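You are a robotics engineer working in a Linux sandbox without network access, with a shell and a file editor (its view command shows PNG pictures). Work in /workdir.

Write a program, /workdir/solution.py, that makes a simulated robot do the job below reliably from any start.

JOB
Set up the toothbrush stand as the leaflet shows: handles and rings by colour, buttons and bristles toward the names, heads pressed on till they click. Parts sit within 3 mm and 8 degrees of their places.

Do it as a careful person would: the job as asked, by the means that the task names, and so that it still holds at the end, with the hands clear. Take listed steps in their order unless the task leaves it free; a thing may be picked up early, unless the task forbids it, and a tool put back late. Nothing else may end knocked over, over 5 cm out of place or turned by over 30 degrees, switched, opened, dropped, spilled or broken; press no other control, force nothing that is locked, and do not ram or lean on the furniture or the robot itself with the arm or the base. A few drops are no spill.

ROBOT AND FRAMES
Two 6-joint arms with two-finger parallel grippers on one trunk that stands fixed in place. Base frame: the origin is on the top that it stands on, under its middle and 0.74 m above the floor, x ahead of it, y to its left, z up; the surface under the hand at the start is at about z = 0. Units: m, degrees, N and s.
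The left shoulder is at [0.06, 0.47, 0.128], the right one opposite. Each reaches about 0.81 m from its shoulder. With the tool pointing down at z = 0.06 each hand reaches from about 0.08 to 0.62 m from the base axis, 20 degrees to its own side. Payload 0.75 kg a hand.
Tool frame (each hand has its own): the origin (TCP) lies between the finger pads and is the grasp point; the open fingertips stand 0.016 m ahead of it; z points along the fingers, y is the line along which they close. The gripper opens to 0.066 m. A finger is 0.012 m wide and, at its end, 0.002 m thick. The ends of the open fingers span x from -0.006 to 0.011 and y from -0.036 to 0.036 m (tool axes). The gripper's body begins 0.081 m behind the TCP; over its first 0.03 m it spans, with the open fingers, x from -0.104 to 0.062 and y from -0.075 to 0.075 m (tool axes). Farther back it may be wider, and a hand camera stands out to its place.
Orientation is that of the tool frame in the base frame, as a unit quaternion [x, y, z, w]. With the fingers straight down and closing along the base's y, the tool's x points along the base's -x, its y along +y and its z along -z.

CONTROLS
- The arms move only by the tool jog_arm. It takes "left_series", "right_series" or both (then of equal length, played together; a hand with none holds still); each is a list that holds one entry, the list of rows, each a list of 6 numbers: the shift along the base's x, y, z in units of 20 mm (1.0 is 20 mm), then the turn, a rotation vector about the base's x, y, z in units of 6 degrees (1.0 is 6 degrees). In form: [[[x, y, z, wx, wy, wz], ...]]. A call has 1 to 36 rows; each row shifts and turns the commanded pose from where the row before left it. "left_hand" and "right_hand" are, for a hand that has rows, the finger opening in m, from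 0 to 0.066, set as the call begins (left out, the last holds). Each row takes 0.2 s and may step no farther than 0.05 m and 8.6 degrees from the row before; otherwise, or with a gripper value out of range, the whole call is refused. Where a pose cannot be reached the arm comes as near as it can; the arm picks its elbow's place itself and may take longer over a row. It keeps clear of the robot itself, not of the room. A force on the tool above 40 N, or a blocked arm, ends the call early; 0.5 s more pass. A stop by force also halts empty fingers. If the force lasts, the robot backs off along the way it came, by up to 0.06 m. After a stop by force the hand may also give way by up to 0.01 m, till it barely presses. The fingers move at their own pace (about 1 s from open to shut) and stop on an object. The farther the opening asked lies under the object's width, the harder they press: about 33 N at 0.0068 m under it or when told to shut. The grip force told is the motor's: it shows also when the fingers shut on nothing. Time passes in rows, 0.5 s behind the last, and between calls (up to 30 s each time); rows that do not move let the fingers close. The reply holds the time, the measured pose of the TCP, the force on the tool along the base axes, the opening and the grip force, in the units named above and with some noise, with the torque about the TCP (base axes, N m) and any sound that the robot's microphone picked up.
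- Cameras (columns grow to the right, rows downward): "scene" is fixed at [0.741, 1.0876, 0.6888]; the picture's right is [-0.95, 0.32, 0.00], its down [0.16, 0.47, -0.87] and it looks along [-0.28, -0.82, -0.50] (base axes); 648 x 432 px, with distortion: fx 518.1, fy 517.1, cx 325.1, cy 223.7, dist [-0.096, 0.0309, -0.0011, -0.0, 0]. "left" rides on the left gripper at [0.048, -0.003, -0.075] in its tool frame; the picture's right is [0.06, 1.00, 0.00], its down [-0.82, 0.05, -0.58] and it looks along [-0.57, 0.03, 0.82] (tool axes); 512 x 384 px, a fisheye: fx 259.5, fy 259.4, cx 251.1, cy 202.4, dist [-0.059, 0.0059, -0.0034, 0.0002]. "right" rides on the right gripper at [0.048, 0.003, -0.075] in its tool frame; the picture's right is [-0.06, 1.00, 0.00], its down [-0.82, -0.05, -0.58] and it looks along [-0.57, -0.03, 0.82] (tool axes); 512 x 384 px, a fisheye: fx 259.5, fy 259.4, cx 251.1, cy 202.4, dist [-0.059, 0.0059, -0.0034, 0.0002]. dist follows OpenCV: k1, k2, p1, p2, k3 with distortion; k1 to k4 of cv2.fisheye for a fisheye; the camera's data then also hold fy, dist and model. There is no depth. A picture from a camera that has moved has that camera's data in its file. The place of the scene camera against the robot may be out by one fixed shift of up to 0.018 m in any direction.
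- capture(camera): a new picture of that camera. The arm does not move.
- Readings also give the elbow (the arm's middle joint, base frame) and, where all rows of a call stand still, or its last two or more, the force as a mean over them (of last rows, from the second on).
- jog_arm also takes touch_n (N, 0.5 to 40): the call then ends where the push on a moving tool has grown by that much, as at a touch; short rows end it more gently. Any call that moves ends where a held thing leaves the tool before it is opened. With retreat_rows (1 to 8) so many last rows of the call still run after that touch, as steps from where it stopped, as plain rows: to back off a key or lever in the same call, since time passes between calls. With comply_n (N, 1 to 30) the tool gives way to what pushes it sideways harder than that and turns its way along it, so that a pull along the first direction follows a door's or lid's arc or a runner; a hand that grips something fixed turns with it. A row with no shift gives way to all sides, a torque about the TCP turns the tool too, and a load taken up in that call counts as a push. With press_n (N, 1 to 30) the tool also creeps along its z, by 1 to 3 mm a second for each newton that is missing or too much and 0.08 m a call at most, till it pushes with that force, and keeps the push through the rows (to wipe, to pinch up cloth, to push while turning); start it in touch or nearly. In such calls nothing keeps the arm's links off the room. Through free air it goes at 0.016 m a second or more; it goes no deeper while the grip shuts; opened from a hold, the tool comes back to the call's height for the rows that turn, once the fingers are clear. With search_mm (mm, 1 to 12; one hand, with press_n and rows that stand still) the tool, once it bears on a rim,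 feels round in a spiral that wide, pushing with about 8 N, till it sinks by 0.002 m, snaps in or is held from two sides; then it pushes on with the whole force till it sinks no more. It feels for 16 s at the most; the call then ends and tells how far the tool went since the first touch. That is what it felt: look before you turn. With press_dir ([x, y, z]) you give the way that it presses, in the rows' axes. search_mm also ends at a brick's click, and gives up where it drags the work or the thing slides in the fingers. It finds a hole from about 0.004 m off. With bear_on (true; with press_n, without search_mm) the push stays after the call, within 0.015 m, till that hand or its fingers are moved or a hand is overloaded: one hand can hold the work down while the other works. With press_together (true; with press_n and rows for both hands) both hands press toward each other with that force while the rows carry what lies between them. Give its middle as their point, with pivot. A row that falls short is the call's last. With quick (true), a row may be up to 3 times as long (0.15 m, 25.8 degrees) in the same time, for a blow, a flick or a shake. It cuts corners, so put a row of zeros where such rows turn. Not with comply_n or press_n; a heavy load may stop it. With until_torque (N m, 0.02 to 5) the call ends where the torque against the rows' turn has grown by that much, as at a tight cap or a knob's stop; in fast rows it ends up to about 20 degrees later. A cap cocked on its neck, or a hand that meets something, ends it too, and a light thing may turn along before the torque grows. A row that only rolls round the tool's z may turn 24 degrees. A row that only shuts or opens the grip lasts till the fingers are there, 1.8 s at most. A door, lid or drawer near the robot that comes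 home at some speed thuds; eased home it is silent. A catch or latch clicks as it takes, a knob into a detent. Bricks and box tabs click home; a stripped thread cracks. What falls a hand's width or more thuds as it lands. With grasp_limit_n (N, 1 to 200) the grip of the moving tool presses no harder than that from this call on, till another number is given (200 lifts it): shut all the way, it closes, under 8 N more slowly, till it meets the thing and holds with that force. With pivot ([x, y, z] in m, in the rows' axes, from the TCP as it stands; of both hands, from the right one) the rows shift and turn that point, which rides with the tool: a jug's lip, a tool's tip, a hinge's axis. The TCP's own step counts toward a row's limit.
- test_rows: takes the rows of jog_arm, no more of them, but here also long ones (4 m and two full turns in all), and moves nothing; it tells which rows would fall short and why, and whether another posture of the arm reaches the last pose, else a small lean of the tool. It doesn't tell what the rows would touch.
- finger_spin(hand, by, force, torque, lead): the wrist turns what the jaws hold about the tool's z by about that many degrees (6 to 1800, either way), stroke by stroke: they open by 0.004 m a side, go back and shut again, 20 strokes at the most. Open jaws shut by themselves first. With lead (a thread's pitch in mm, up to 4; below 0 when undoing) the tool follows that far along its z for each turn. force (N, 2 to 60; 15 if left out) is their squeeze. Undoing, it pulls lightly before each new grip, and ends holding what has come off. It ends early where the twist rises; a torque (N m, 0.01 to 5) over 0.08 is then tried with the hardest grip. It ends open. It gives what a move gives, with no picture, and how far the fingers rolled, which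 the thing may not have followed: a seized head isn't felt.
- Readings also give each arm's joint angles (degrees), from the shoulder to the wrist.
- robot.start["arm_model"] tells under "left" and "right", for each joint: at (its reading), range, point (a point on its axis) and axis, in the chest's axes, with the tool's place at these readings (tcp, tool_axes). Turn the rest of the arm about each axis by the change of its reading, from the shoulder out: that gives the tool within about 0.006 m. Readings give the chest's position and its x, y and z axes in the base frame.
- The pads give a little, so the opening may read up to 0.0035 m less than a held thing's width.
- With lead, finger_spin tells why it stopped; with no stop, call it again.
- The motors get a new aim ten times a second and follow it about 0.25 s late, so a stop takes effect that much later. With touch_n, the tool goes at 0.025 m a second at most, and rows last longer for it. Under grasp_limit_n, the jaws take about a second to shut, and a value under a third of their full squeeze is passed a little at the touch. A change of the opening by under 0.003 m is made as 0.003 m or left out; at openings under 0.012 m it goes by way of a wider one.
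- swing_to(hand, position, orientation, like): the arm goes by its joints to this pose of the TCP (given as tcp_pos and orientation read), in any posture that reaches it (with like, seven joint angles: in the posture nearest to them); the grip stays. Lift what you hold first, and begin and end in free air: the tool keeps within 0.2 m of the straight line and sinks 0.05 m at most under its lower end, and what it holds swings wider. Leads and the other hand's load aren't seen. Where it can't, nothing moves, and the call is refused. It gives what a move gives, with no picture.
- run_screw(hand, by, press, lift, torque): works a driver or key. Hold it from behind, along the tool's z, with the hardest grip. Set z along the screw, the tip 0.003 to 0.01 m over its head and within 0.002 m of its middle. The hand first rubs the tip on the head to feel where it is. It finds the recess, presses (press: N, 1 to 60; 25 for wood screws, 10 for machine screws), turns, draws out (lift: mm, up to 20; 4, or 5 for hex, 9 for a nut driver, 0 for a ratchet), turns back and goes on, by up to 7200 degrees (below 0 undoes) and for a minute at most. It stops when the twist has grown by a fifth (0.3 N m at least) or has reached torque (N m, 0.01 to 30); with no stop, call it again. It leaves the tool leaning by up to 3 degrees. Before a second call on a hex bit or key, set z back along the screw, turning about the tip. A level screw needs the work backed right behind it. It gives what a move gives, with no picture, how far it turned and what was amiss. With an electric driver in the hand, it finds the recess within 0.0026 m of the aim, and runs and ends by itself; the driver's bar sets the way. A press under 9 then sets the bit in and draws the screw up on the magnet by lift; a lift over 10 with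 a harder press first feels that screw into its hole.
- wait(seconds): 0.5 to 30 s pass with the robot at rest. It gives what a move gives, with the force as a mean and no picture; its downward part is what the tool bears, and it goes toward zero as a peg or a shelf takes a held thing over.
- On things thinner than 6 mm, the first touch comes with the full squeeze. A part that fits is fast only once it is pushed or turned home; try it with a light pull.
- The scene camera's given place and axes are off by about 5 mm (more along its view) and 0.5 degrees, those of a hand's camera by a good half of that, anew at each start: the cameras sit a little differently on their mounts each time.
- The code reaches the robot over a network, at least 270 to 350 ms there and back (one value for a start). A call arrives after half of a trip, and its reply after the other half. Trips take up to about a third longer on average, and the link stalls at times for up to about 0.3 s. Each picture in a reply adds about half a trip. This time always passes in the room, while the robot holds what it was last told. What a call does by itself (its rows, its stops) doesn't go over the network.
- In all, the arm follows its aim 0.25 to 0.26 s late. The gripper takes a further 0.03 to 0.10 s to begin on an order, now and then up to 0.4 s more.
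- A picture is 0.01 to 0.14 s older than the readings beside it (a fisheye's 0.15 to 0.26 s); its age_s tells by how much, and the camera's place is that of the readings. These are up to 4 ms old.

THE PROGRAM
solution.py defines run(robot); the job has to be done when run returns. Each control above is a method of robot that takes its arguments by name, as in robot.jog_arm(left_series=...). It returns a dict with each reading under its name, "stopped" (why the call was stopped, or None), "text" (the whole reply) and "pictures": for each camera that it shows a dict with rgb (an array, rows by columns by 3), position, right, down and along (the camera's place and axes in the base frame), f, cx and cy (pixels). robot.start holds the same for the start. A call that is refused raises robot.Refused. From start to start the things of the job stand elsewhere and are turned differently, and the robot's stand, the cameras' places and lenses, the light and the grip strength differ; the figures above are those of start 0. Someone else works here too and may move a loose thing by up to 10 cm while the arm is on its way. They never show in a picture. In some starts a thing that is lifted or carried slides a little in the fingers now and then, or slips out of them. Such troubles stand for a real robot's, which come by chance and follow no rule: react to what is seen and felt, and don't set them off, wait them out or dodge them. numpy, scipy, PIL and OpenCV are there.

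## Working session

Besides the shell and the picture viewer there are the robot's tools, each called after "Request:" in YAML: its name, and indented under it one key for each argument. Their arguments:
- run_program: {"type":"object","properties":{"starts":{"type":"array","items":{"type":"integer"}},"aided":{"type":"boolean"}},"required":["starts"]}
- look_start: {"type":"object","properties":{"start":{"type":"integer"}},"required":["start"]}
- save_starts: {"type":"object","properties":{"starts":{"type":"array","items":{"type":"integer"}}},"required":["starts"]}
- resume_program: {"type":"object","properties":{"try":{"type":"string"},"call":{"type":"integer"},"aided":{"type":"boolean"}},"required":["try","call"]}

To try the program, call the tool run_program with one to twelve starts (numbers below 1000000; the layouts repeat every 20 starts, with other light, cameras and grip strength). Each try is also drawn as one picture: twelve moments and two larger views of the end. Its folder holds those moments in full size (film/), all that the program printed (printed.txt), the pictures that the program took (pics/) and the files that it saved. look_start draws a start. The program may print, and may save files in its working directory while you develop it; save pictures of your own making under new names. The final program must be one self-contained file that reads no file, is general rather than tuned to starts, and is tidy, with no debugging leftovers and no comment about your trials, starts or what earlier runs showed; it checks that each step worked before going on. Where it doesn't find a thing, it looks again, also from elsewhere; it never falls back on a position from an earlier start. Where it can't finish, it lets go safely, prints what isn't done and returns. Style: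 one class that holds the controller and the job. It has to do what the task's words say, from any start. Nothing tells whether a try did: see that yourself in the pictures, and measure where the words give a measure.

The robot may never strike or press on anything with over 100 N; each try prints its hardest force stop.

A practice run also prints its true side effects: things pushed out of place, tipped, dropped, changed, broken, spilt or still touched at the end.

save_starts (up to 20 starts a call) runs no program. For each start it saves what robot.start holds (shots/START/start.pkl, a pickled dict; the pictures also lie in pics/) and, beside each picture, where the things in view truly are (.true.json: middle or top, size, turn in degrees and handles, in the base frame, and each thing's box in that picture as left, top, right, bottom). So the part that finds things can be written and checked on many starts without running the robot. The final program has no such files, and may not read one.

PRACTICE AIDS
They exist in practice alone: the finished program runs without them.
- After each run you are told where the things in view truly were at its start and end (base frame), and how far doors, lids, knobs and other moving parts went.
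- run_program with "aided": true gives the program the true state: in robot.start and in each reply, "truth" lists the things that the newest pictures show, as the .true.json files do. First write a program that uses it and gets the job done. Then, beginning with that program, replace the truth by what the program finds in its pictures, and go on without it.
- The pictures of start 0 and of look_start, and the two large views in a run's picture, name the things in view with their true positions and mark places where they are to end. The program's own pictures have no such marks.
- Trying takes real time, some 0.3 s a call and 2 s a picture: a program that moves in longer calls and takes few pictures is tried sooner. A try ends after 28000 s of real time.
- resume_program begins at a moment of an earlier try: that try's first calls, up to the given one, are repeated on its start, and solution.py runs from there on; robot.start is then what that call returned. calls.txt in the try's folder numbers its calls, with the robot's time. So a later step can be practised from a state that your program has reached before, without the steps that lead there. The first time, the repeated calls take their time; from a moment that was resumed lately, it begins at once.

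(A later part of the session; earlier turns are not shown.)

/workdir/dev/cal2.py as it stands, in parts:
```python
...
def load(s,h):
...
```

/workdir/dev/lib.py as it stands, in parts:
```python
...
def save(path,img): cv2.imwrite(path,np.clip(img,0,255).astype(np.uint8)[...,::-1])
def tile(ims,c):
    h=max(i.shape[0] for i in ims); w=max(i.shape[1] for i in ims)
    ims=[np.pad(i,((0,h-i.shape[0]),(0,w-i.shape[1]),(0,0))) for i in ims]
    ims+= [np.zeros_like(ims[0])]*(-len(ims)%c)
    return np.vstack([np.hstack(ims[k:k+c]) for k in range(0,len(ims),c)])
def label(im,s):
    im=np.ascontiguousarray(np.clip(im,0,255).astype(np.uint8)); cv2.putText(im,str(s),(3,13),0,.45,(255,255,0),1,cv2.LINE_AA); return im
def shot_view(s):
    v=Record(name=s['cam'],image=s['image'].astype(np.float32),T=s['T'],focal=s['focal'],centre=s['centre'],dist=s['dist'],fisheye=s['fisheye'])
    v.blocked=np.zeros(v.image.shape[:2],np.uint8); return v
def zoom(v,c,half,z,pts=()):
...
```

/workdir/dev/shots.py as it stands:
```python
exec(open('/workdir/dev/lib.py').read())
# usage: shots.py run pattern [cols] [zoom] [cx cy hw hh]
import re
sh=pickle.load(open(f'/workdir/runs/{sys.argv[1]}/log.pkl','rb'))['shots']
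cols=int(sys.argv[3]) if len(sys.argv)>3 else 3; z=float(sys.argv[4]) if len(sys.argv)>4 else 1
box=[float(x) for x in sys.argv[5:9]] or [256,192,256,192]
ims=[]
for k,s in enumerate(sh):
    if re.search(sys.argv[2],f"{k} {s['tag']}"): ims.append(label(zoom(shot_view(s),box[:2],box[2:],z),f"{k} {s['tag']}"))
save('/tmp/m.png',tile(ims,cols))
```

```bash
cd /workdir; grep -v "see stand" runs/010_start8/trace.txt | cut -c1-200 | sed -n '2,400p' | grep -v "lift 0.0[12]"
```

```text
left [-0.721   0.4298 -0.242   2.1663 -0.0699 -2.7369] [ 0.003  -0.0004 -0.002  -0.0041  0.0008 -0.0026]
chosen yellow handle (np.int64(105), 0, np.float64(0.020185153931664035))
   see yellow handle left 124 0.93 [ 1.   0.9 -0.4  0.4 -0.2 -0. ] 2
   see yellow handle left 138 0.89 [ 0.2 -0.1 -1.3 -0.1  0.   0. ] 5
22 down miss [-0.7  0.3 -0.1  0.4  0.2  0.2] F [0.5, 0.1, 3.2] w 0.0499 0.0
27 settled miss [ 0.7 -0.3  0.4 -0.2 -0.3  0.2] F [2.8, -3.6, -0.8] w 0.0499 0.0
   see yellow handle left 129 0.83 [-0.  -0.1 -0.5  0.   0.1  0. ] 2
29 shut miss [ 0.7 -0.4  0.7 -0.2 -0.4  0.2] F [3.4, -4.0, 0.5] w 0.0266 31.2
[([0.237, 0.244, 0.08], -84.0, 0, [0.006, 0.154])]
31 lift 0.005 miss [ 0.5  0.1 -0.7  0.1  0.2  0.1] F [-0.2, -0.8, -3.4] w 0.0266 30.7
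34 lift 0.04 miss [-0.4 -0.  -1.7  0.5  0.4 -0.1] F [0.1, -0.4, -5.3] w 0.0266 30.5
   see yellow handle left 129 0.85 [ 0.4 -0.   0.1  0.2 -0.3 -0. ] 0
[([0.236, 0.244, 0.118], -84.0, 1, [0.043, 0.192])] [0.2366 0.2461 0.0433]
   see yellow handle left 127 0.85 [ 0.1 -0.  -0.  -0.  -0.  -0. ] 0
39 lower 0.033 miss [ 0.4 -0.3  4.3 -0.2 -0.3 -0. ] F [1.7, -5.4, -0.3] w 0.0266 31.4
40 lower 0.029 miss [-0.7  0.2  0.1  0.3  0.1  0. ] F [-1.0, 5.4, -4.8] w 0.0266 30.9
41 lower 0.026 miss [ 0.4 -1.6 -5.   0.2  0.1 -0.1] F [3.9, -19.7, 2.8] w 0.0266 31.0
   see yellow handle left 121 0.81 [-0.  -0.1  0.  -0.  -0.  -0. ] 1
43 lower 0.024 miss [ 0.3  0.5  0.5 -0.4  0.  -0.1] F [5.3, -17.6, 1.5] w 0.0266 30.8
44 lower 0.023 miss [ 0.4  0.8 -1.1  0.4  0.   0. ] F [-2.8, 15.9, -5.0] w 0.0266 30.9
49 hover miss [-0.1  0.7  0.1 -0.1 -0.1 -0. ] F [4.0, -20.0, 2.5] w 0.0266 30.8
   see yellow handle left 122 0.82 [-0.  -0.   0.1 -0.  -0.1 -0. ] 3
[([0.18, -0.076, 0.108], -102.0, 0, [0.034, 0.183])] [ 0.1807 -0.0751  0.0331] [ 0.18   -0.0758  0.01  ]
51 lower 0.02 miss [ 0.1  0.8 -2.3  0.6  0.1 -0. ] F [-3.8, 16.3, -3.4] w 0.0266 30.5
52 lower 0.017 miss [0.2 0.6 0.9 0.5 0.1 0.1] F [-0.3, 1.5, -4.6] w 0.0266 30.9
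53 lower 0.014 miss [ 1.1 -0.1  3.1  0.3 -0.   0.2] F [2.4, -8.0, -0.1] w 0.0266 30.8
[([0.181, -0.076, 0.103], -101.0, 1, [0.028, 0.177])] [ 0.1816 -0.0753  0.0271]
   TEXT 55 ['the left tool went since the first touch: [0.0002, 0.0002, -0.0028]']
55 searched miss [ 0.5  0.7 -4.1 -2.4 -0.5 -1.2] F [2.0, -5.6, 15.8] w 0.0266 31.0
56 still miss [ 0.5  0.7 -4.2 -2.4 -0.5 -1.2] F [1.3, -5.8, 15.6] w 0.0266 30.6
[([0.181, -0.076, 0.084], -106.0, 1, [0.01, 0.159])] [ 0.1817 -0.0791  0.0059]
58 opened   F [1.1, -0.6, 3.0] w 0.0496 0.0
59 up   F [-3.9, 14.5, -3.6] w 0.0496 0.1
[([0.18, -0.077, 0.084], -105.0, 0, [0.01, 0.158])] [ 0.18   -0.0758  0.01  ]
chosen pink handle (np.int64(345), 30, np.float64(0.01226730757832456))
   see pink handle left 99 0.66 [ 2.4  0.6  1.   0.6 -0.5  0. ] 7
   see pink handle left 84 0.6 [ 0.6  0.9 -0.9 -0.   0.   0. ] 12
67 down miss [ 1.4 -0.5 -1.4 -0.1 -0.1  0.1] F [1.1, 0.3, 3.1] w 0.0496 0.0
72 settled miss [-0.2  0.7  0.   0.1 -0.   0.1] F [5.6, -2.6, -1.0] w 0.0496 0.1
   see pink handle left 105 0.88 [ 0.4  0.5 -1.5  0.1  0.1  0. ] 24
74 shut miss [-0.2  0.5  0.9  0.1 -0.1  0.1] F [6.5, -2.7, -0.2] w 0.0261 31.2
[([0.355, 0.223, 0.08], -106.0, 0, [0.006, 0.154])]
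76 lift 0.005 miss [-1.   1.2 -1.   0.1  0.2  0.1] F [0.0, -1.3, -5.8] w 0.0261 31.2
79 lift 0.04 miss [-2.   2.8  0.2  0.7 -0.1  0.3] F [-0.1, 0.9, -5.4] w 0.0261 31.0
   see pink handle left 84 0.76 [-1.4 -2.3 -0.4 -1.8  0.7  0. ] 10
[([0.353, 0.225, 0.12], -106.0, 1, [0.045, 0.194])] [0.3536 0.2255 0.0447]
   see pink handle left 87 0.95 [ 0.1 -0.2  0.8 -0.4  0.2  0. ] 19
83 lower 0.033 miss [ 0.5 -0.8 -0.4  0.1  0.  -0. ] F [-4.3, 7.6, -2.0] w 0.0261 30.4
84 lower 0.029 miss [ 0.3 -0.9  0.5 -0.2 -0.  -0. ] F [2.9, -8.7, -1.1] w 0.0261 31.4
85 lower 0.026 miss [ 0.2 -0.5 -1.1 -0.1 -0.  -0.4] F [0.9, 2.2, 1.2] w 0.0261 31.1
   see pink handle left 89 0.95 [ 0.1 -0.1  0.3 -0.1 -0.   0. ] 11
87 lower 0.024 miss [ 0.4  0.6 -1.1  0.2  0.1  0.3] F [3.9, -7.8, -2.5] w 0.0261 30.3
88 lower 0.023 miss [-0.6  0.4 -0.2  0.2  0.1  0.1] F [4.4, -8.8, -1.5] w 0.0261 30.8
93 hover miss [ 0.9 -0.2  0.3  0.1  0.2 -0.1] F [-4.3, 8.4, -2.2] w 0.0261 30.9
   see pink handle left 86 0.91 [ 0.   0.   0.2 -0.  -0.   0. ] 9
[([0.19, -0.025, 0.108], -102.0, 2, [0.034, 0.183])] [ 0.1906 -0.0239  0.0339] [ 0.1901 -0.0236  0.01  ]
95 lower 0.02 miss [ 0.3  0.4 -0.3 -0.3 -0.1 -0.2] F [4.2, -10.0, -1.7] w 0.0261 31.1
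96 lower 0.017 miss [ 0.2 -0.2  1.  -0.1 -0.2 -0.2] F [-3.0, 8.5, -1.6] w 0.0261 30.9
97 lower 0.014 miss [ 0.5 -1.1  3.2 -0.2 -0.2 -0.1] F [-0.6, -0.1, 4.3] w 0.0262 30.2
[([0.19, -0.026, 0.102], -101.0, 3, [0.027, 0.177])] [ 0.1906 -0.0253  0.0274]
   TEXT 99 ['the left tool went since the first touch: [0.0001, -0.0012, -0.0007]']
99 searched miss [ 0.3 -2.6 -0.8 -1.   0.3  1.6] F [-3.7, 11.9, 9.9] w 0.026 31.0
100 still miss [ 0.1 -3.  -0.7 -1.   0.3  1.6] F [-2.3, 10.2, 9.8] w 0.026 30.9
[([0.19, -0.028, 0.085], -96.0, 5, [0.01, 0.16])] [ 0.1895 -0.0286  0.0094]
102 opened   F [-2.0, 3.2, 1.4] w 0.0499 0.2
103 up   F [0.2, 0.2, -4.5] w 0.0499 0.1
[([0.191, -0.023, 0.084], -92.0, 0, [0.01, 0.158])] [ 0.1901 -0.0236  0.01  ]
fingers True [ 0.0029  0.0021 -0.0037  0.0031 -0.0029 -0.0046]
right [ 0.3589  0.3278 -0.0868 -1.8554  0.6105  0.2969] [ 0.003   0.002  -0.0037  0.0025 -0.0046 -0.0053]
chosen yellow ring (np.int64(300), 0, np.float64(0.006392186137132452))
119 down miss [ 1.1 -1.  -0.8  0.1 -0.3 -0. ] F [0.2, 0.9, 3.1] w 0.0319 0.1
124 settled miss [-0.2 -0.2  0.2 -0.1  0.  -0.1] F [-0.6, 5.5, -3.1] w 0.0319 0.0
126 shut miss [-0.7 -0.8  0.5 -0.3  0.2  0. ] F [-0.1, 5.8, -0.3] w 0.0161 30.8
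[([0.051, -0.163, 0.004], 160.0, 0, [0.0, 0.008])]
128 lift 0.005 miss [-0.7  0.8  0.7  0.2  0.   0. ] F [0.6, -0.8, -5.1] w 0.0161 30.5
131 lift 0.04 miss [-0.2  0.7  0.6  0.1  0.1 -0.4] F [1.3, 0.7, -4.2] w 0.0161 30.9
[([0.051, -0.162, 0.044], 160.0, 0, [0.04, 0.048])] [ 0.0503 -0.1626  0.0395]
   see yellow handle right 107 0.84 [-1.4 -1.2 -0.   0.6 -0.3 -0. ] 8
137 lower 0.044 miss [ 0.6 -0.9 -1.8 -0.1 -0.1  0. ] F [0.5, 1.0, 2.2] w 0.0161 30.7
138 lower 0.04 miss [-1.4 -0.4 -1.3 -0.5  0.2 -0. ] F [-0.6, -4.7, -0.4] w 0.0161 31.4
139 lower 0.037 miss [-0.2  0.6  4.   0.6 -0.1  0. ] F [1.9, 8.4, 0.9] w 0.0161 30.7
141 lower 0.035 miss [ 0.7 -0.2 -1.2  0.  -0.   0.2] F [0.3, 1.4, 1.8] w 0.0161 31.1
142 lower 0.034 miss [ 0.   0.1 -0.4  0.1  0.1  0.2] F [-1.1, -5.0, -2.1] w 0.0161 30.8
142 hover miss [ 0.   0.1 -0.4  0.1  0.1  0.2] F [-1.1, -5.0, -2.1] w 0.0161 30.8
[([0.179, -0.076, 0.168], 140.0, 0, [0.164, 0.172])] [ 0.1788 -0.0778  0.1636] [ 0.1787 -0.0777  0.13  ]
144 lower 0.028 miss [ 0.5  0.3  1.3 -0.1 -0.1  0. ] F [1.6, 0.4, 2.4] w 0.0161 30.8
145 lower 0.02 miss [ 0.6  0.8  2.1 -0.  -0.1 -0.5] F [0.8, 1.3, 2.8] w 0.0161 31.0
[([0.18, -0.076, 0.156], 139.0, 0, [0.152, 0.16])] [ 0.1793 -0.0771  0.152 ]
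147 lower 0.013 miss [ 0.3  0.5  0.6  0.1 -0.1 -0.5] F [0.8, 1.6, 3.3] w 0.0161 30.6
148 lower 0.01 miss [ 0.4  0.7  0.7  0.1 -0.1 -0.5] F [0.8, 1.3, 2.3] w 0.0161 31.1
[([0.179, -0.076, 0.145], 140.0, 0, [0.141, 0.149])] [ 0.1792 -0.0771  0.1406]
150 lower 0.007 miss [ 0.4  1.1  1.   0.1 -0.1 -0.1] F [-1.2, 1.9, 3.6] w 0.0161 31.0
151 lower 0.004 miss [-0.1  0.2  0.4  0.1  0.   0.1] F [3.3, 8.5, 1.1] w 0.0161 30.9
152 lower 0.001 miss [ 0.7  0.7  1.  -0.1 -0.2 -0.1] F [-0.3, 1.1, 1.6] w 0.0161 30.9
153 lower -0.002 miss [ 0.7  0.6 -0.2 -0.1 -0.1 -0.1] F [-1.1, 1.3, 2.5] w 0.0161 31.0
[([0.18, -0.076, 0.132], 140.0, 0, [0.128, 0.136])] [ 0.1796 -0.0772  0.1278]
155 opened   F [0.1, 1.6, 2.6] w 0.0319 0.0
156 up   F [-0.2, 0.3, -3.6] w 0.0319 0.1
   see yellow handle right 103 0.8 [-0.3 -0.1  0.  -0.1  0.1 -0. ] 1
[([0.18, -0.077, 0.132], 140.0, 0, [0.128, 0.136])] [ 0.1787 -0.0777  0.13  ]
chosen pink ring (np.int64(330), 30, np.float64(0.006669583145704275))
163 down miss [ 0.9 -0.2  0.1 -0.2 -0.2 -0.3] F [-0.7, -0.2, 2.4] w 0.0319 0.0
168 settled miss [1.7 0.8 0.1 0.  0.3 0.2] F [-4.3, 4.4, -1.9] w 0.0319 0.1
170 shut miss [ 3.7  0.8  0.2  0.1 -0.   0.1] F [-1.5, 4.0, -0.5] w 0.0158 31.2
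[([0.028, -0.205, 0.004], 94.0, 0, [0.0, 0.008])]
172 lift 0.005 miss [-1.1 -0.8 -0.8 -0.2 -0.2 -0.1] F [0.3, -1.1, -4.0] w 0.0158 31.3
175 lift 0.04 miss [-1.5 -0.2  0.3 -0.1 -0.1  0.2] F [-1.5, 0.3, -4.2] w 0.0158 31.1
[([0.023, -0.207, 0.044], 94.0, 0, [0.04, 0.048])] [ 0.0169 -0.2042  0.0399]
   see pink handle right 107 0.82 [ 0.9 -0.7 -0.4  0.6 -0.4  0. ] 9
181 lower 0.044 miss [ 1.   0.1  2.7  0.1 -0.3 -0. ] F [3.3, 6.3, 1.6] w 0.0158 31.4
182 lower 0.04 miss [ 0.2  0.6 -2.   0.  -0.   0.1] F [0.7, 1.7, 2.6] w 0.0158 31.2
183 lower 0.037 miss [-0.5 -0.5  1.4 -0.1  0.  -0.1] F [4.0, 6.4, 2.2] w 0.0158 30.6
185 lower 0.035 miss [-0.2  1.1  0.2  0.2  0.1  0.1] F [-1.9, 0.5, 3.3] w 0.0158 31.0
186 lower 0.034 miss [ 0.8 -0.2 -0.3 -0.1 -0.2 -0. ] F [4.2, 5.9, 0.3] w 0.0158 30.8
187 hover miss [ 0.2  0.1 -0.2 -0.1 -0.2 -0. ] F [3.1, 5.9, 0.6] w 0.0158 31.3
[([0.194, -0.025, 0.167], 102.0, 0, [0.163, 0.171])] [ 0.1904 -0.0232  0.1635] [ 0.1901 -0.0235  0.13  ]
189 lower 0.028 miss [-1.8 -0.3 -0.   0.3  0.4 -0.1] F [-0.8, 0.7, 3.4] w 0.0158 31.2
190 lower 0.02 miss [-0.7  0.3  0.7  0.2  0.5 -0.1] F [-0.9, 1.9, 2.8] w 0.0158 30.8
[([0.193, -0.025, 0.155], 102.0, 1, [0.15, 0.159])] [ 0.1894 -0.0229  0.1506]
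192 lower 0.013 miss [-0.2  0.5 -0.9  0.1  0.4 -0. ] F [0.3, 0.2, 1.7] w 0.0158 30.9
193 lower 0.01 miss [-0.4  0.4  0.2  0.1  0.5 -0.1] F [0.0, 0.4, 2.0] w 0.0158 30.7
[([0.193, -0.025, 0.144], 102.0, 0, [0.14, 0.148])] [ 0.1895 -0.0229  0.14  ]
195 lower 0.007 miss [-0.5  1.   1.4  0.3  0.6 -0.2] F [1.3, 2.3, 4.8] w 0.0158 31.0
196 lower 0.004 miss [-0.4  2.9  4.3  1.1  0.6 -0.4] F [0.9, 4.8, 7.4] w 0.0158 30.8
197 opened   F [0.4, -0.1, 0.8] w 0.0318 0.1
198 up   F [1.2, -0.7, -4.3] w 0.0318 0.1
   see pink handle right 97 0.76 [ 0.4 -0.1 -0.1 -0.2 -0.1  0. ] 4
[([0.191, -0.023, 0.132], 106.0, 0, [0.128, 0.136])] [ 0.1901 -0.0235  0.13  ]
chosen head (90, 0, np.float64(0.04446944515240603))
205 down miss [ 0.6 -0.2  0.3 -0.1 -0.2 -0.3] F [0.4, 1.1, 3.4] w 0.0358 0.1
210 settled miss [ 1.1  0.3  0.4  0.1 -0.4 -0. ] F [4.5, 3.2, 0.3] w 0.0358 0.0
212 shut miss [ 0.3  0.8  0.7  0.5 -0.2  0.1] F [2.8, 3.4, 1.4] w 0.0099 30.5
[([0.237, -0.332, 0.052], -90.0, 0, [0.012, 0.092])]
214 lift 0.005 miss [-0.5  0.3 -0.5  0.3  0.2  0.1] F [-0.5, -1.5, -4.4] w 0.0099 31.1
217 lift 0.04 miss [-0.2  0.3 -0.6  0.   0.5 -0. ] F [-0.4, -0.4, -3.9] w 0.0099 31.1
[([0.236, -0.332, 0.091], -90.0, 0, [0.051, 0.131])] [ 0.2392 -0.3341  0.0509]
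   see yellow handle right 87 0.85 [ 0.3  0.6 -0.1 -0.2 -0.  -0. ] 8
223 lower 0.036 miss [ 1.1 -1.8  1.  -0.2 -0.2 -0.2] F [2.7, 9.6, 3.8] w 0.0099 30.7
224 lower 0.032 miss [-0.5  1.  -2.1 -0.2  0.3 -0.1] F [1.1, 1.9, 3.7] w 0.0099 31.7
225 lower 0.029 miss [-0.1 -0.4  0.5  0.2 -0.1 -0. ] F [2.9, 9.8, 3.6] w 0.0099 31.2
227 lower 0.027 miss [ 0.1 -0.1 -0.1  0.2  0.1  0. ] F [-0.2, 2.7, 3.1] w 0.0099 30.8
228 lower 0.026 miss [ 0.6 -0.7  0.7 -0.1 -0.1  0. ] F [0.4, -1.7, 0.7] w 0.0099 31.0
233 hover miss [-0.5  1.6 -0.7  0.4  0.1  0.1] F [1.2, 9.0, 2.6] w 0.0099 30.6
[([0.175, -0.074, 0.205], -101.0, 1, [0.164, 0.245])] [ 0.1777 -0.0749  0.1643] [ 0.1784 -0.0771  0.139 ]
235 lower 0.022 miss [-0.3 -0.4 -0.5 -0.2  0.3 -0.3] F [1.8, 7.3, 1.7] w 0.0099 31.0
236 lower 0.019 miss [-0.4 -0.8  0.3 -0.2  0.3 -0.3] F [1.9, 5.0, 1.3] w 0.0099 31.0
237 lower 0.016 miss [-0.3 -0.9  2.9  0.2  0.1 -0.2] F [2.5, 6.9, 5.0] w 0.0099 30.6
[([0.175, -0.077, 0.198], -102.0, 0, [0.158, 0.238])] [ 0.1779 -0.0775  0.1578]
239 lower 0.012 miss [ 0.6  0.8  7.   0.9 -0.3 -0.1] F [2.1, 4.0, 13.1] w 0.0099 31.2
240 lower 0.008 miss [ 0.4  0.7 11.   1.5 -0.4 -0. ] F [1.6, 3.2, 16.4] w 0.0099 30.8
241 lower 0.004 miss [-0.   0.3 14.8  2.1 -0.6  0. ] F [0.2, -0.6, 16.6] w 0.0099 31.2
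242 lower 0.001 miss [-2.4  1.9 14.8  2.4 -0.5  0.3] F [-1.1, 0.2, 15.4] w 0.01 31.2
[([0.179, -0.073, 0.195], -101.0, 18, [0.154, 0.236])] [ 0.1749 -0.0716  0.1522]
244 lower -0.002 miss [-5.4  3.5 12.8  2.3 -0.1  0.5] F [-2.6, 2.8, 15.5] w 0.0099 30.4
245 lower -0.005 miss [-6.1  3.9 11.7  1.9 -0.   0.7] F [-0.8, 4.3, 16.4] w 0.0099 30.8
246 lower -0.009 miss [-5.2  3.8 15.6  2.6 -0.4  0.6] F [-1.0, 4.3, 21.5] w 0.0099 31.1
[([0.179, -0.073, 0.19], -101.0, 23, [0.149, 0.231])] [ 0.1731 -0.0696  0.1452]
248 lower -0.014 miss [-5.6  3.7 19.8  3.1 -0.3  0.6] F [-3.7, -0.4, 19.1] w 0.0099 30.9
249 lower -0.02 miss [-6.2  4.  24.8  3.9 -0.4  0.4] F [-3.3, 0.9, 24.9] w 0.0099 30.8
250 lower -0.026 miss [-7.8  5.7 29.5  4.7 -0.3  0.5] F [-5.0, -0.7, 26.1] w 0.0099 30.6
[([0.179, -0.07, 0.189], -101.0, 28, [0.149, 0.229])] [ 0.1709 -0.065   0.1424]
   TEXT 253 ['heard: thud']
253 opened   F [-0.6, -1.8, -0.1] w 0.0358 0.1
254 up   F [-2.5, -7.6, -5.0] w 0.0358 0.0
[([0.09, -0.146, 0.006], -115.0, 91, [-0.001, 0.014])] [ 0.1784 -0.0771  0.139 ]
chosen head (np.int64(270), 45, np.float64(0.013677592063473019))
262 down miss [ 0.7 -0.3  1.3  0.  -0.2  0. ] F [1.1, 1.5, 2.9] w 0.0358 0.0
267 settled miss [-0.4  0.1  0.2  0.1 -0.2 -0.1] F [4.4, 2.8, -2.9] w 0.0358 0.0
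269 shut miss [-0.9 -0.   0.4  0.4 -0.1 -0. ] F [4.3, 3.3, -1.0] w 0.0076 31.2
[([0.172, -0.333, 0.052], -81.0, 1, [0.012, 0.092])]
271 lift 0.005 miss [-0.3  0.1 -0.9  0.   0.2 -0.1] F [-1.3, -0.6, -4.2] w 0.0076 31.0
274 lift 0.04 miss [-0.4  0.5 -0.5  0.2  0.2 -0.2] F [-1.6, 0.7, -4.5] w 0.0076 31.2
[([0.173, -0.332, 0.091], -81.0, 1, [0.051, 0.131])] [ 0.1806 -0.3326  0.0511]
   see pink handle right 27 0.64 [ 0.7  1.1 -0.7  0.1 -0.  -0. ] False
280 lower 0.036 miss [-0.7 -0.3  0.1 -0.   0.1  0.1] F [0.7, 2.1, 2.5] w 0.0076 31.0
281 lower 0.032 miss [ 0.5 -0.4 -2.5 -0.5 -0.2 -0.3] F [2.5, 3.2, 2.4] w 0.0076 31.1
282 lower 0.029 miss [-0.4  0.4  1.6  0.2  0.1  0.1] F [0.1, -0.8, 1.3] w 0.0076 31.0
284 lower 0.027 miss [-0.5  0.3  0.   0.1  0.1  0. ] F [2.2, 2.9, 2.5] w 0.0076 30.7
285 lower 0.026 miss [-0.9 -0.3 -0.4  0.1  0.1  0.2] F [2.5, 3.5, 2.7] w 0.0076 30.6
290 hover miss [-0.3 -0.8  2.  -0.   0.1  0.3] F [-5.6, -7.3, -2.4] w 0.0076 31.5
[([0.181, -0.022, 0.206], -92.0, 1, [0.166, 0.246])] [ 0.1896 -0.024   0.1669] [ 0.1902 -0.0233  0.139 ]
292 lower 0.022 miss [-0.4  0.5 -0.4  0.3  0.2  0. ] F [0.9, 1.9, 1.9] w 0.0076 31.2
293 lower 0.019 miss [-0.6  1.2  1.2  0.5  0.1  0.1] F [0.4, 1.8, 2.5] w 0.0076 31.1
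294 lower 0.016 miss [ 0.1  0.8  0.9  0.4 -0.1  0.1] F [0.8, -0.2, 2.2] w 0.0076 31.3
[([0.182, -0.021, 0.195], -92.0, 1, [0.155, 0.235])] [ 0.1904 -0.0219  0.1558]
296 lower 0.012 miss [ 0.8  1.1  0.9  0.4 -0.  -0. ] F [0.7, 1.8, 2.4] w 0.0076 30.9
297 lower 0.008 miss [0.6 1.1 0.8 0.4 0.  0.1] F [1.6, 1.8, 3.2] w 0.0076 30.8
298 lower 0.004 miss [ 0.7  0.1  0.3  0.1 -0.1 -0.2] F [7.3, 9.3, 1.4] w 0.0076 31.6
299 lower 0.001 miss [ 0.6  0.2  0.7  0.3 -0.3 -0.1] F [1.2, 1.5, 2.6] w 0.0076 31.3
[([0.183, -0.022, 0.18], -92.0, 0, [0.14, 0.22])] [ 0.1911 -0.0228  0.1404]
301 lower -0.002 miss [-0.4  0.9  2.   0.5  0.1 -0. ] F [3.5, 4.9, 6.8] w 0.0076 31.0
302 lower -0.005 miss [-1.4  1.7  4.6  0.9  0.5 -0. ] F [4.0, 4.9, 9.6] w 0.0076 30.7
303 lower -0.009 miss [-2.3  2.4  8.3  1.5  0.7  0.1] F [3.6, 2.3, 11.8] w 0.0076 30.8
[([0.178, -0.02, 0.177], -90.0, 5, [0.137, 0.218])] [ 0.1875 -0.02    0.1383]
305 lower -0.014 miss [-3.5  2.8 13.   2.1  0.9 -0. ] F [3.9, 3.8, 14.8] w 0.0078 31.2
306 lower -0.02 miss [-3.9  3.7 19.1  2.8  0.9  0. ] F [3.1, 2.8, 17.1] w 0.0078 30.7
307 lower -0.026 miss [-5.3  4.1 24.6  3.5  1.   0.2] F [-0.3, -0.6, 19.4] w 0.0078 31.0
[([0.174, -0.018, 0.176], -89.0, 11, [0.135, 0.217])] [ 0.1843 -0.0169  0.1376]
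310 opened   F [2.6, 3.4, 2.7] w 0.0358 0.0
311 up   F [-0.7, -0.8, -4.3] w 0.0358 0.1
[([0.128, 0.014, 0.006], -117.0, 91, [-0.001, 0.014])] [ 0.1902 -0.0233  0.139 ]
```

```bash
cd /workdir && python3 dev/shots.py 010_start8 'head|look|placed' 6 1.2 256 192 130 190; python3 - <<'E'
import pickle
for k,s in enumerate(pickle.load(open('/workdir/runs/010_start8/log.pkl','rb'))['shots']): print(k,s['tag'],end='; ')
E
```

```text
0 scene; 1 cal; 2 cal; 3 cal; 4 cal; 5 cal; 6 cal; 7 above yellow handle; 8 near yellow handle; 9 at yellow handle; 10 shut yellow handle; 11 lifted yellow handle; 12 over yellow handle; 13 hover yellow handle; 14 hover yellow handle; 15 lower yellow handle; 16 searched yellow handle; 17 placed; 18 above pink handle; 19 near pink handle; 20 at pink handle; 21 shut pink handle; 22 lifted pink handle; 23 over pink handle; 24 hover pink handle; 25 hover pink handle; 26 lower pink handle; 27 searched pink handle; 28 placed; 29 cal; 30 cal; 31 cal; 32 above yellow ring; 33 near yellow ring; 34 at yellow ring; 35 shut yellow ring; 36 lifted yellow ring; 37 look; 38 over yellow ring; 39 hover yellow ring; 40 hover yellow ring; 41 lower yellow ring; 42 lower yellow ring; 43 lower yellow ring; 44 placed; 45 above pink ring; 46 near pink ring; 47 at pink ring; 48 shut pink ring; 49 lifted pink ring; 50 look; 51 over pink ring; 52 hover pink ring; 53 hover pink ring; 54 lower pink ring; 55 lower pink ring; 56 placed; 57 above head; 58 near head; 59 at head; 60 shut head; 61 lifted head; 62 look; 63 over head; 64 hover head; 65 hover head; 66 lower head; 67 lower head; 68 lower head; 69 lower head; 70 placed; 71 above head; 72 near head; 73 at head; 74 shut head; 75 lifted head; 76 look; 77 over head; 78 hover head; 79 hover head; 80 lower head; 81 lower head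; 82 lower head; 83 lower head; 84 placed; 
```

View /tmp/m.png

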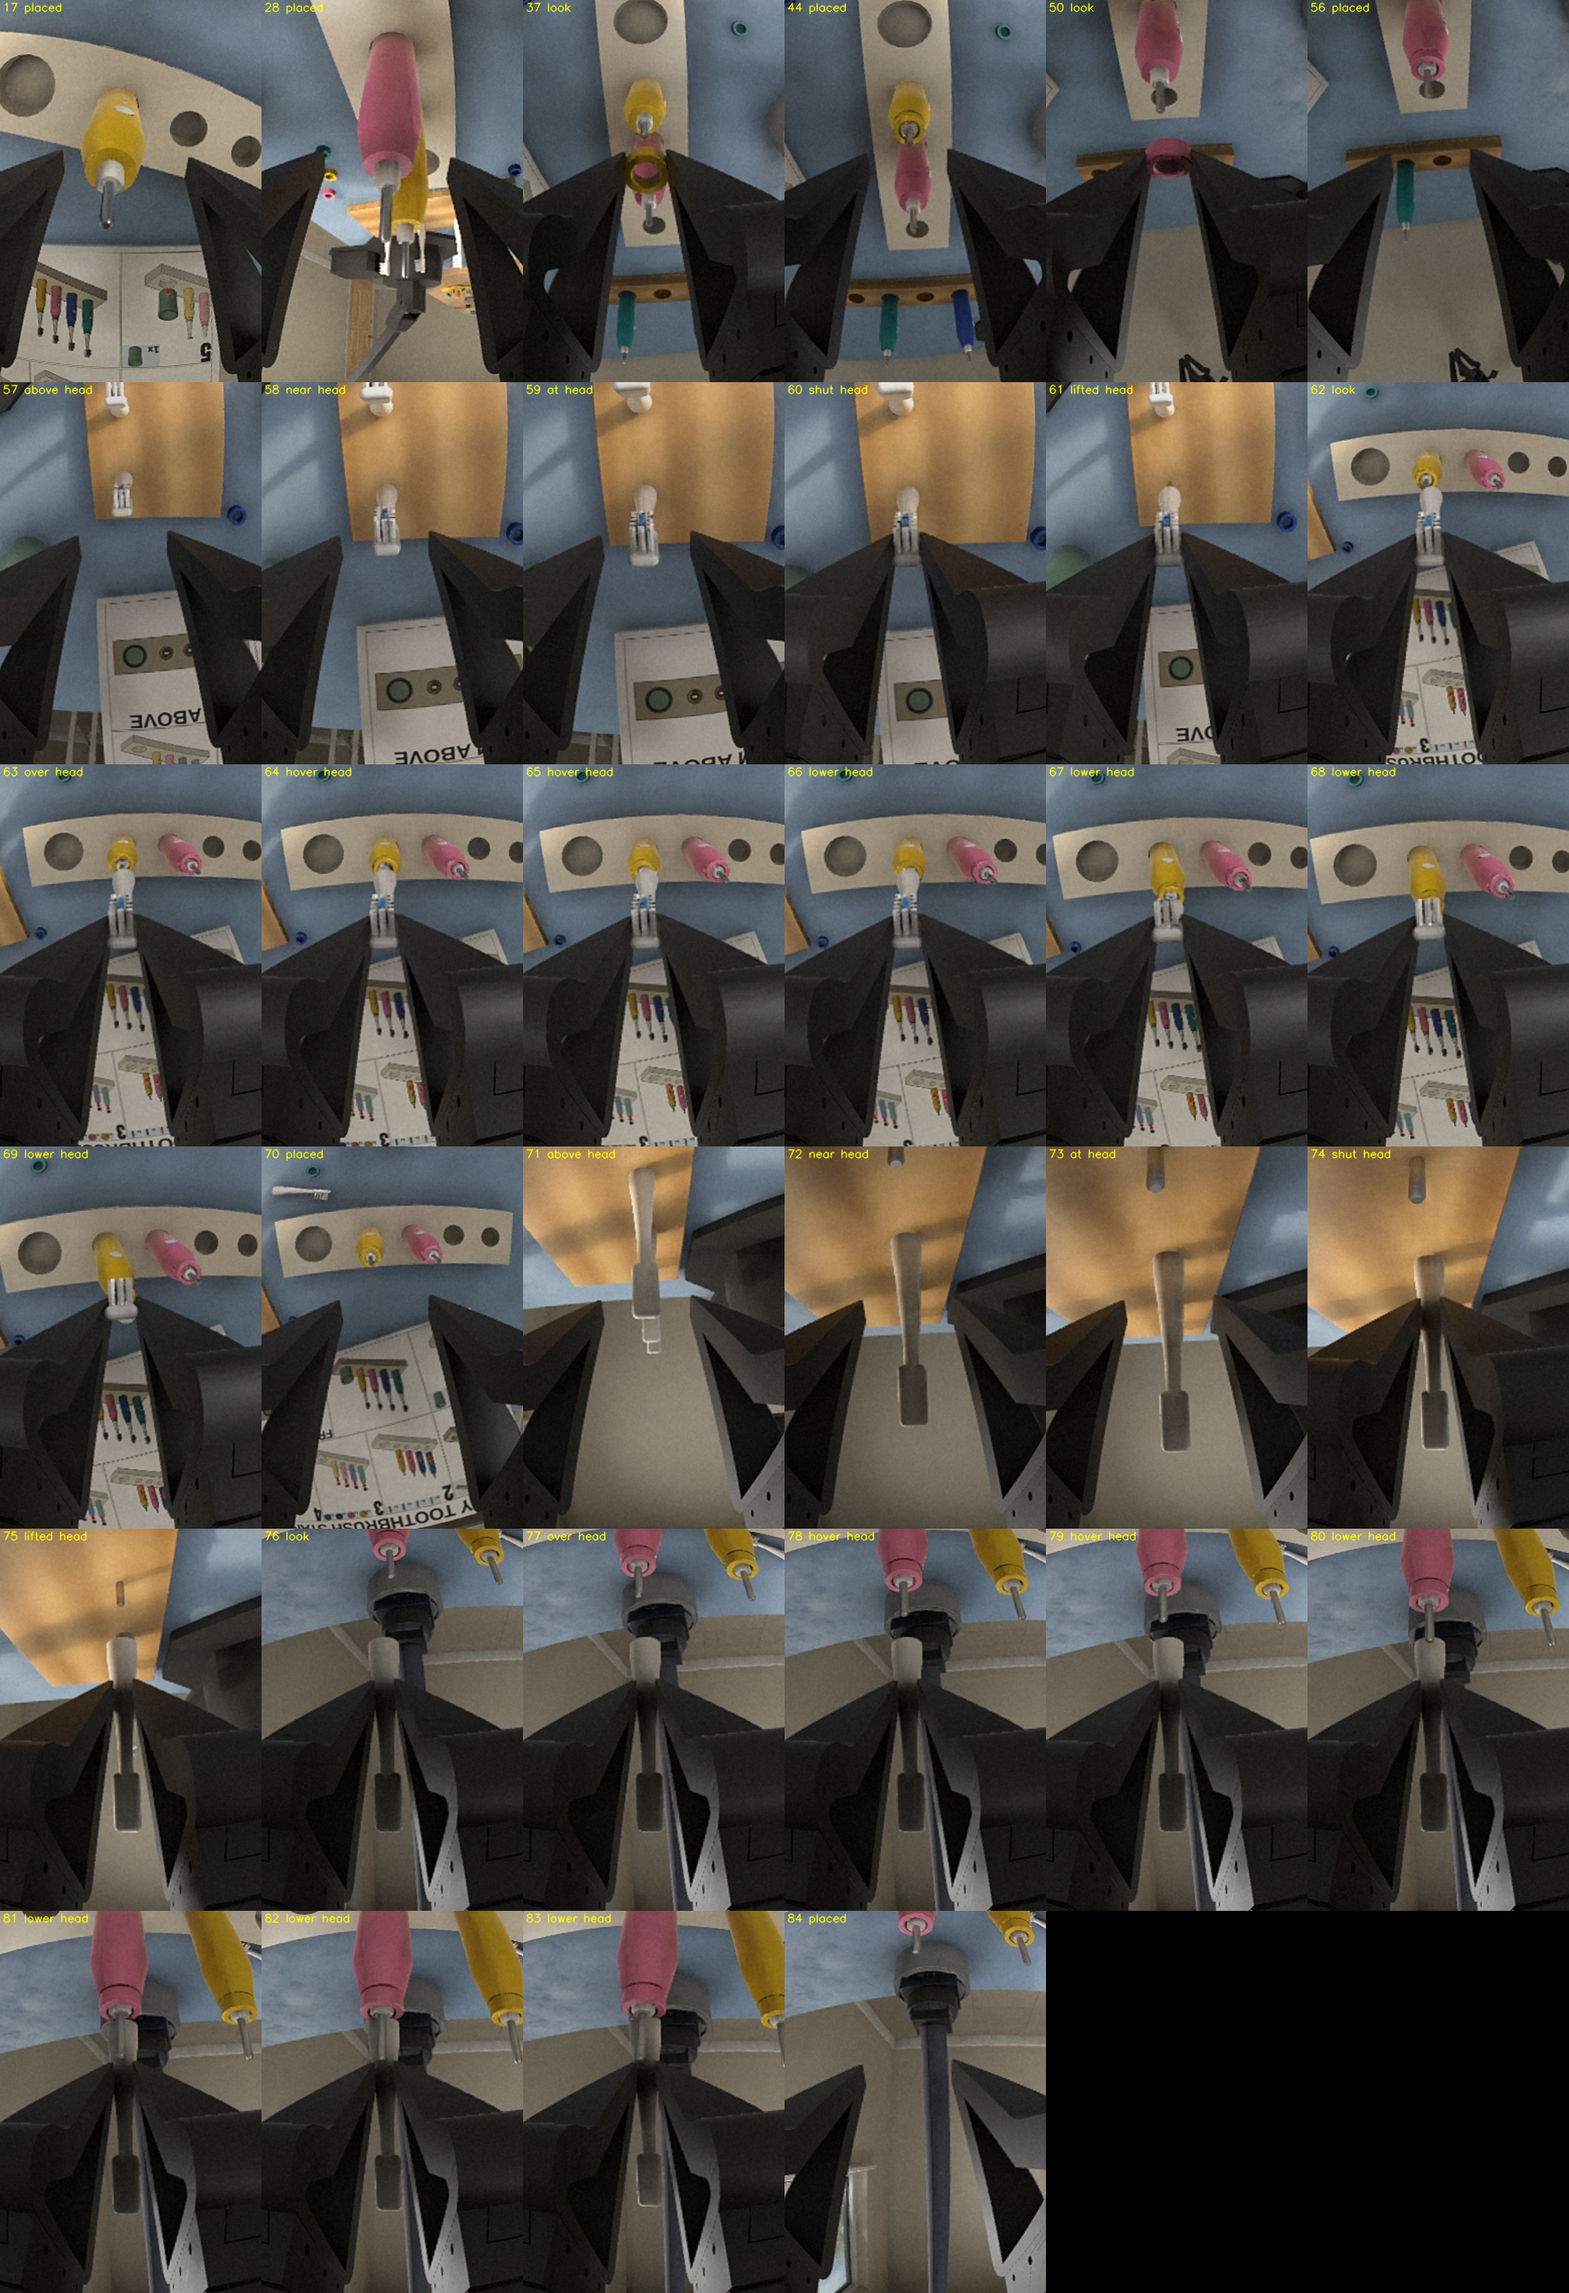

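```bash
cd /workdir && cat > /tmp/a.py <<'E'
exec(open('/workdir/dev/lib.py').read())
for run in ('010_start8','010_start31'):
  sh=pickle.load(open(f'/workdir/runs/{run}/log.pkl','rb'))['shots']
  last=None
  for k,s in enumerate(sh):
    H=[(t['centre'],t['yaw']) for t in s['truth'] if t['name']=='peg board']
    if H and H!=last: print(run,k,s['tag'],H); last=H
sh=pickle.load(open('/workdir/runs/010_start8/log.pkl','rb'))['shots']
ims=[label(zoom(shot_view(sh[k]),c,h,z),k) for k,c,h,z in ((59,(250,140),(30,55),7),(61,(250,140),(30,55),7),(73,(250,190),(42,128),3),(75,(250,170),(42,128),3),(70,(190,48),(40,20),7))]
save('/tmp/m.png',tile(ims[:4],4)); 
E
python3 /tmp/a.py;  grep -v "see stand" runs/010_start31/trace.txt | cut -c1-200 | grep -E "chosen|SETBACK|TEXT|^\[|search|hover" | head -90
```

```text
010_start8 0 scene [([0.15, -0.305, 0.014], -90.0)]
010_start8 60 shut head [([0.15, -0.304, 0.014], -90.0)]
010_start8 61 lifted head [([0.149, -0.305, 0.014], -90.0)]
010_start8 74 shut head [([0.144, -0.304, 0.014], -90.0)]
010_start31 0 scene [([0.15, -0.305, 0.014], -90.0)]
chosen yellow handle (np.int64(45), 0, np.float64(0.022160927622763227))
[([0.117, 0.25, 0.08], -92.0, 0, [0.006, 0.154])]
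[([0.117, 0.249, 0.12], -92.0, 0, [0.046, 0.194])] [0.1166 0.2487 0.0464]
43 hover miss [-0.  -0.3 -0.5  0.2  0.1 -0. ] F [-3.4, 16.1, -4.2] w 0.0266 31.5
[([0.167, -0.057, 0.108], -96.0, 1, [0.034, 0.182])] [ 0.1664 -0.0568  0.0326] [ 0.1669 -0.0563  0.01  ]
[([0.167, -0.058, 0.101], -96.0, 1, [0.027, 0.175])] [ 0.1673 -0.0575  0.0258]
[([0.167, -0.058, 0.085], -96.0, 1, [0.01, 0.159])] [ 0.1672 -0.0584  0.0093]
[([0.166, -0.057, 0.084], -95.0, 0, [0.01, 0.158])] [ 0.1669 -0.0563  0.01  ]
chosen pink handle (np.int64(345), 30, np.float64(0.012082250153051269))
[([0.231, 0.212, 0.08], -114.0, 0, [0.006, 0.154])]
[([0.231, 0.213, 0.119], -114.0, 0, [0.045, 0.194])] [0.2325 0.2143 0.0446]
89 hover miss [-0.8 -0.7 -0.1 -0.2 -0.  -0.2] F [3.5, -8.3, -2.2] w 0.0261 31.8
[([0.17, -0.005, 0.109], -96.0, 1, [0.035, 0.183])] [ 0.1703 -0.0043  0.033 ] [ 0.172  -0.0034  0.01  ]
[([0.172, -0.006, 0.104], -96.0, 1, [0.03, 0.178])] [ 0.1722 -0.0053  0.0277]
   TEXT 95 ['the left tool went since the first touch: [-0.0004, -0.0024, -0.0011]']
95 searched miss [ 0.4 -4.5 16.8 -1.9 -0.4  1.5] F [4.7, -3.0, 10.2] w 0.0259 32.0
[([0.172, -0.01, 0.104], -92.0, 1, [0.03, 0.178])] [ 0.1723 -0.0111  0.0268]
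   TEXT 98 ["left hand out of reach, approached as far as the arm can: row 1 (row 1: the arm can't take that pose from this posture; short by 0.0 m and 3.0 degrees)"]
[([0.183, 0.06, 0.043], -8.0, 91, [0.023, 0.063])] [ 0.172  -0.0034  0.01  ]
chosen yellow ring (np.int64(240), 0, np.float64(0.0063921861371326084))
[([0.301, -0.205, 0.004], 169.0, 0, [0.0, 0.008])]
[([0.301, -0.205, 0.045], 169.0, 0, [0.041, 0.049])] [ 0.2995 -0.2036  0.0413]
138 hover miss [-0.6  0.9  0.9  0.3 -0.2 -0. ] F [0.3, 9.8, 0.6] w 0.0157 32.4
[([0.165, -0.064, 0.169], -157.0, 0, [0.165, 0.173])] [ 0.1639 -0.0571  0.1651] [ 0.1642 -0.0584  0.13  ]
[([0.167, -0.063, 0.162], -158.0, 3, [0.157, 0.166])] [ 0.1662 -0.0561  0.1578]
   TEXT 143 ['heard: thud']
[([0.173, -0.118, 0.014], 163.0, 180, [0.01, 0.018])] [ 0.1642 -0.0584  0.13  ]
chosen pink ring (np.int64(90), 30, np.float64(0.006669583145704122))
[([0.177, -0.227, 0.004], -54.0, 0, [0.0, 0.008])]
[([0.172, -0.225, 0.042], -53.0, 1, [0.037, 0.046])] [ 0.1694 -0.2214  0.038 ]
173 hover miss [-0.   0.3 -0.4 -0.1  0.3 -0.3] F [1.2, 5.6, -1.5] w 0.0167 31.8
[([0.175, -0.006, 0.168], -6.0, 0, [0.164, 0.172])] [ 0.1725 -0.0011  0.1639] [ 0.1723 -0.0014  0.13  ]
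[([0.175, -0.006, 0.156], -6.0, 1, [0.152, 0.16])] [ 0.1727 -0.0017  0.1519]
[([0.175, -0.006, 0.145], -6.0, 0, [0.141, 0.15])] [ 0.1719 -0.0015  0.1416]
[([0.175, -0.006, 0.133], -6.0, 0, [0.129, 0.137])] [ 0.1729 -0.0013  0.1292]
   TEXT 186 ['heard: thud']
[([0.242, -0.031, 0.004], 20.0, 0, [0.0, 0.008])] [ 0.1723 -0.0014  0.13  ]
chosen head (90, 0, np.float64(0.04458347264625434))
[([0.238, -0.333, 0.052], -89.0, 0, [0.012, 0.092])]
[([0.238, -0.333, 0.052], -89.0, 0, [0.012, 0.092])] [ 0.2394 -0.3328  0.0528]
222 hover miss [-0.2 -0.7 -0.7 -0.4  0.1  0.1] F [1.1, 3.0, 0.0] w 0.0 25.5
[([0.178, -0.333, 0.052], -90.0, 0, [0.012, 0.092])] [ 0.163  -0.0589  0.1646] [ 0.1634 -0.0573  0.1389]
[([0.178, -0.333, 0.052], -90.0, 0, [0.012, 0.092])] [ 0.1641 -0.0552  0.1566]
[([0.178, -0.333, 0.052], -90.0, 0, [0.012, 0.092])] [ 0.1642 -0.0544  0.1416]
[([0.178, -0.333, 0.052], -90.0, 0, [0.012, 0.092])] [ 0.1649 -0.0542  0.132 ]
[([0.178, -0.333, 0.052], -90.0, 0, [0.012, 0.092])] [ 0.1649 -0.0569  0.1115]
[([0.178, -0.333, 0.052], -90.0, 0, [0.012, 0.092])] [ 0.1634 -0.0573  0.1389]
chosen head (np.int64(270), 45, np.float64(0.015016322517692257))
[([0.175, -0.332, 0.052], -95.0, 5, [0.011, 0.093])]
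[([0.177, -0.333, 0.052], -93.0, 1, [0.012, 0.092])] [ 0.1804 -0.3317  0.0522]
277 hover miss [-0.2  0.5  0.7  0.1  0.   0.1] F [5.9, 12.0, 1.5] w 0.0 27.8
[([0.22, -0.006, 0.207], -98.0, 1, [0.167, 0.247])] [ 0.172  -0.0003  0.1663] [ 0.1723 -0.0014  0.139 ]
[([0.221, -0.006, 0.195], -98.0, 1, [0.155, 0.235])] [ 0.1728 -0.0007  0.1545]
[([0.221, -0.006, 0.182], -97.0, 1, [0.142, 0.222])] [ 0.1729 -0.0001  0.1413]
[([0.221, -0.006, 0.172], -98.0, 1, [0.132, 0.212])] [ 0.1727 -0.0002  0.1317]
[([0.22, -0.006, 0.155], -98.0, 1, [0.115, 0.195])] [ 0.1721 -0.0001  0.1144]
   TEXT 297 ['heard: thud']
[([0.266, 0.031, 0.006], 10.0, 91, [-0.001, 0.014])] [ 0.1723 -0.0014  0.139 ]
```

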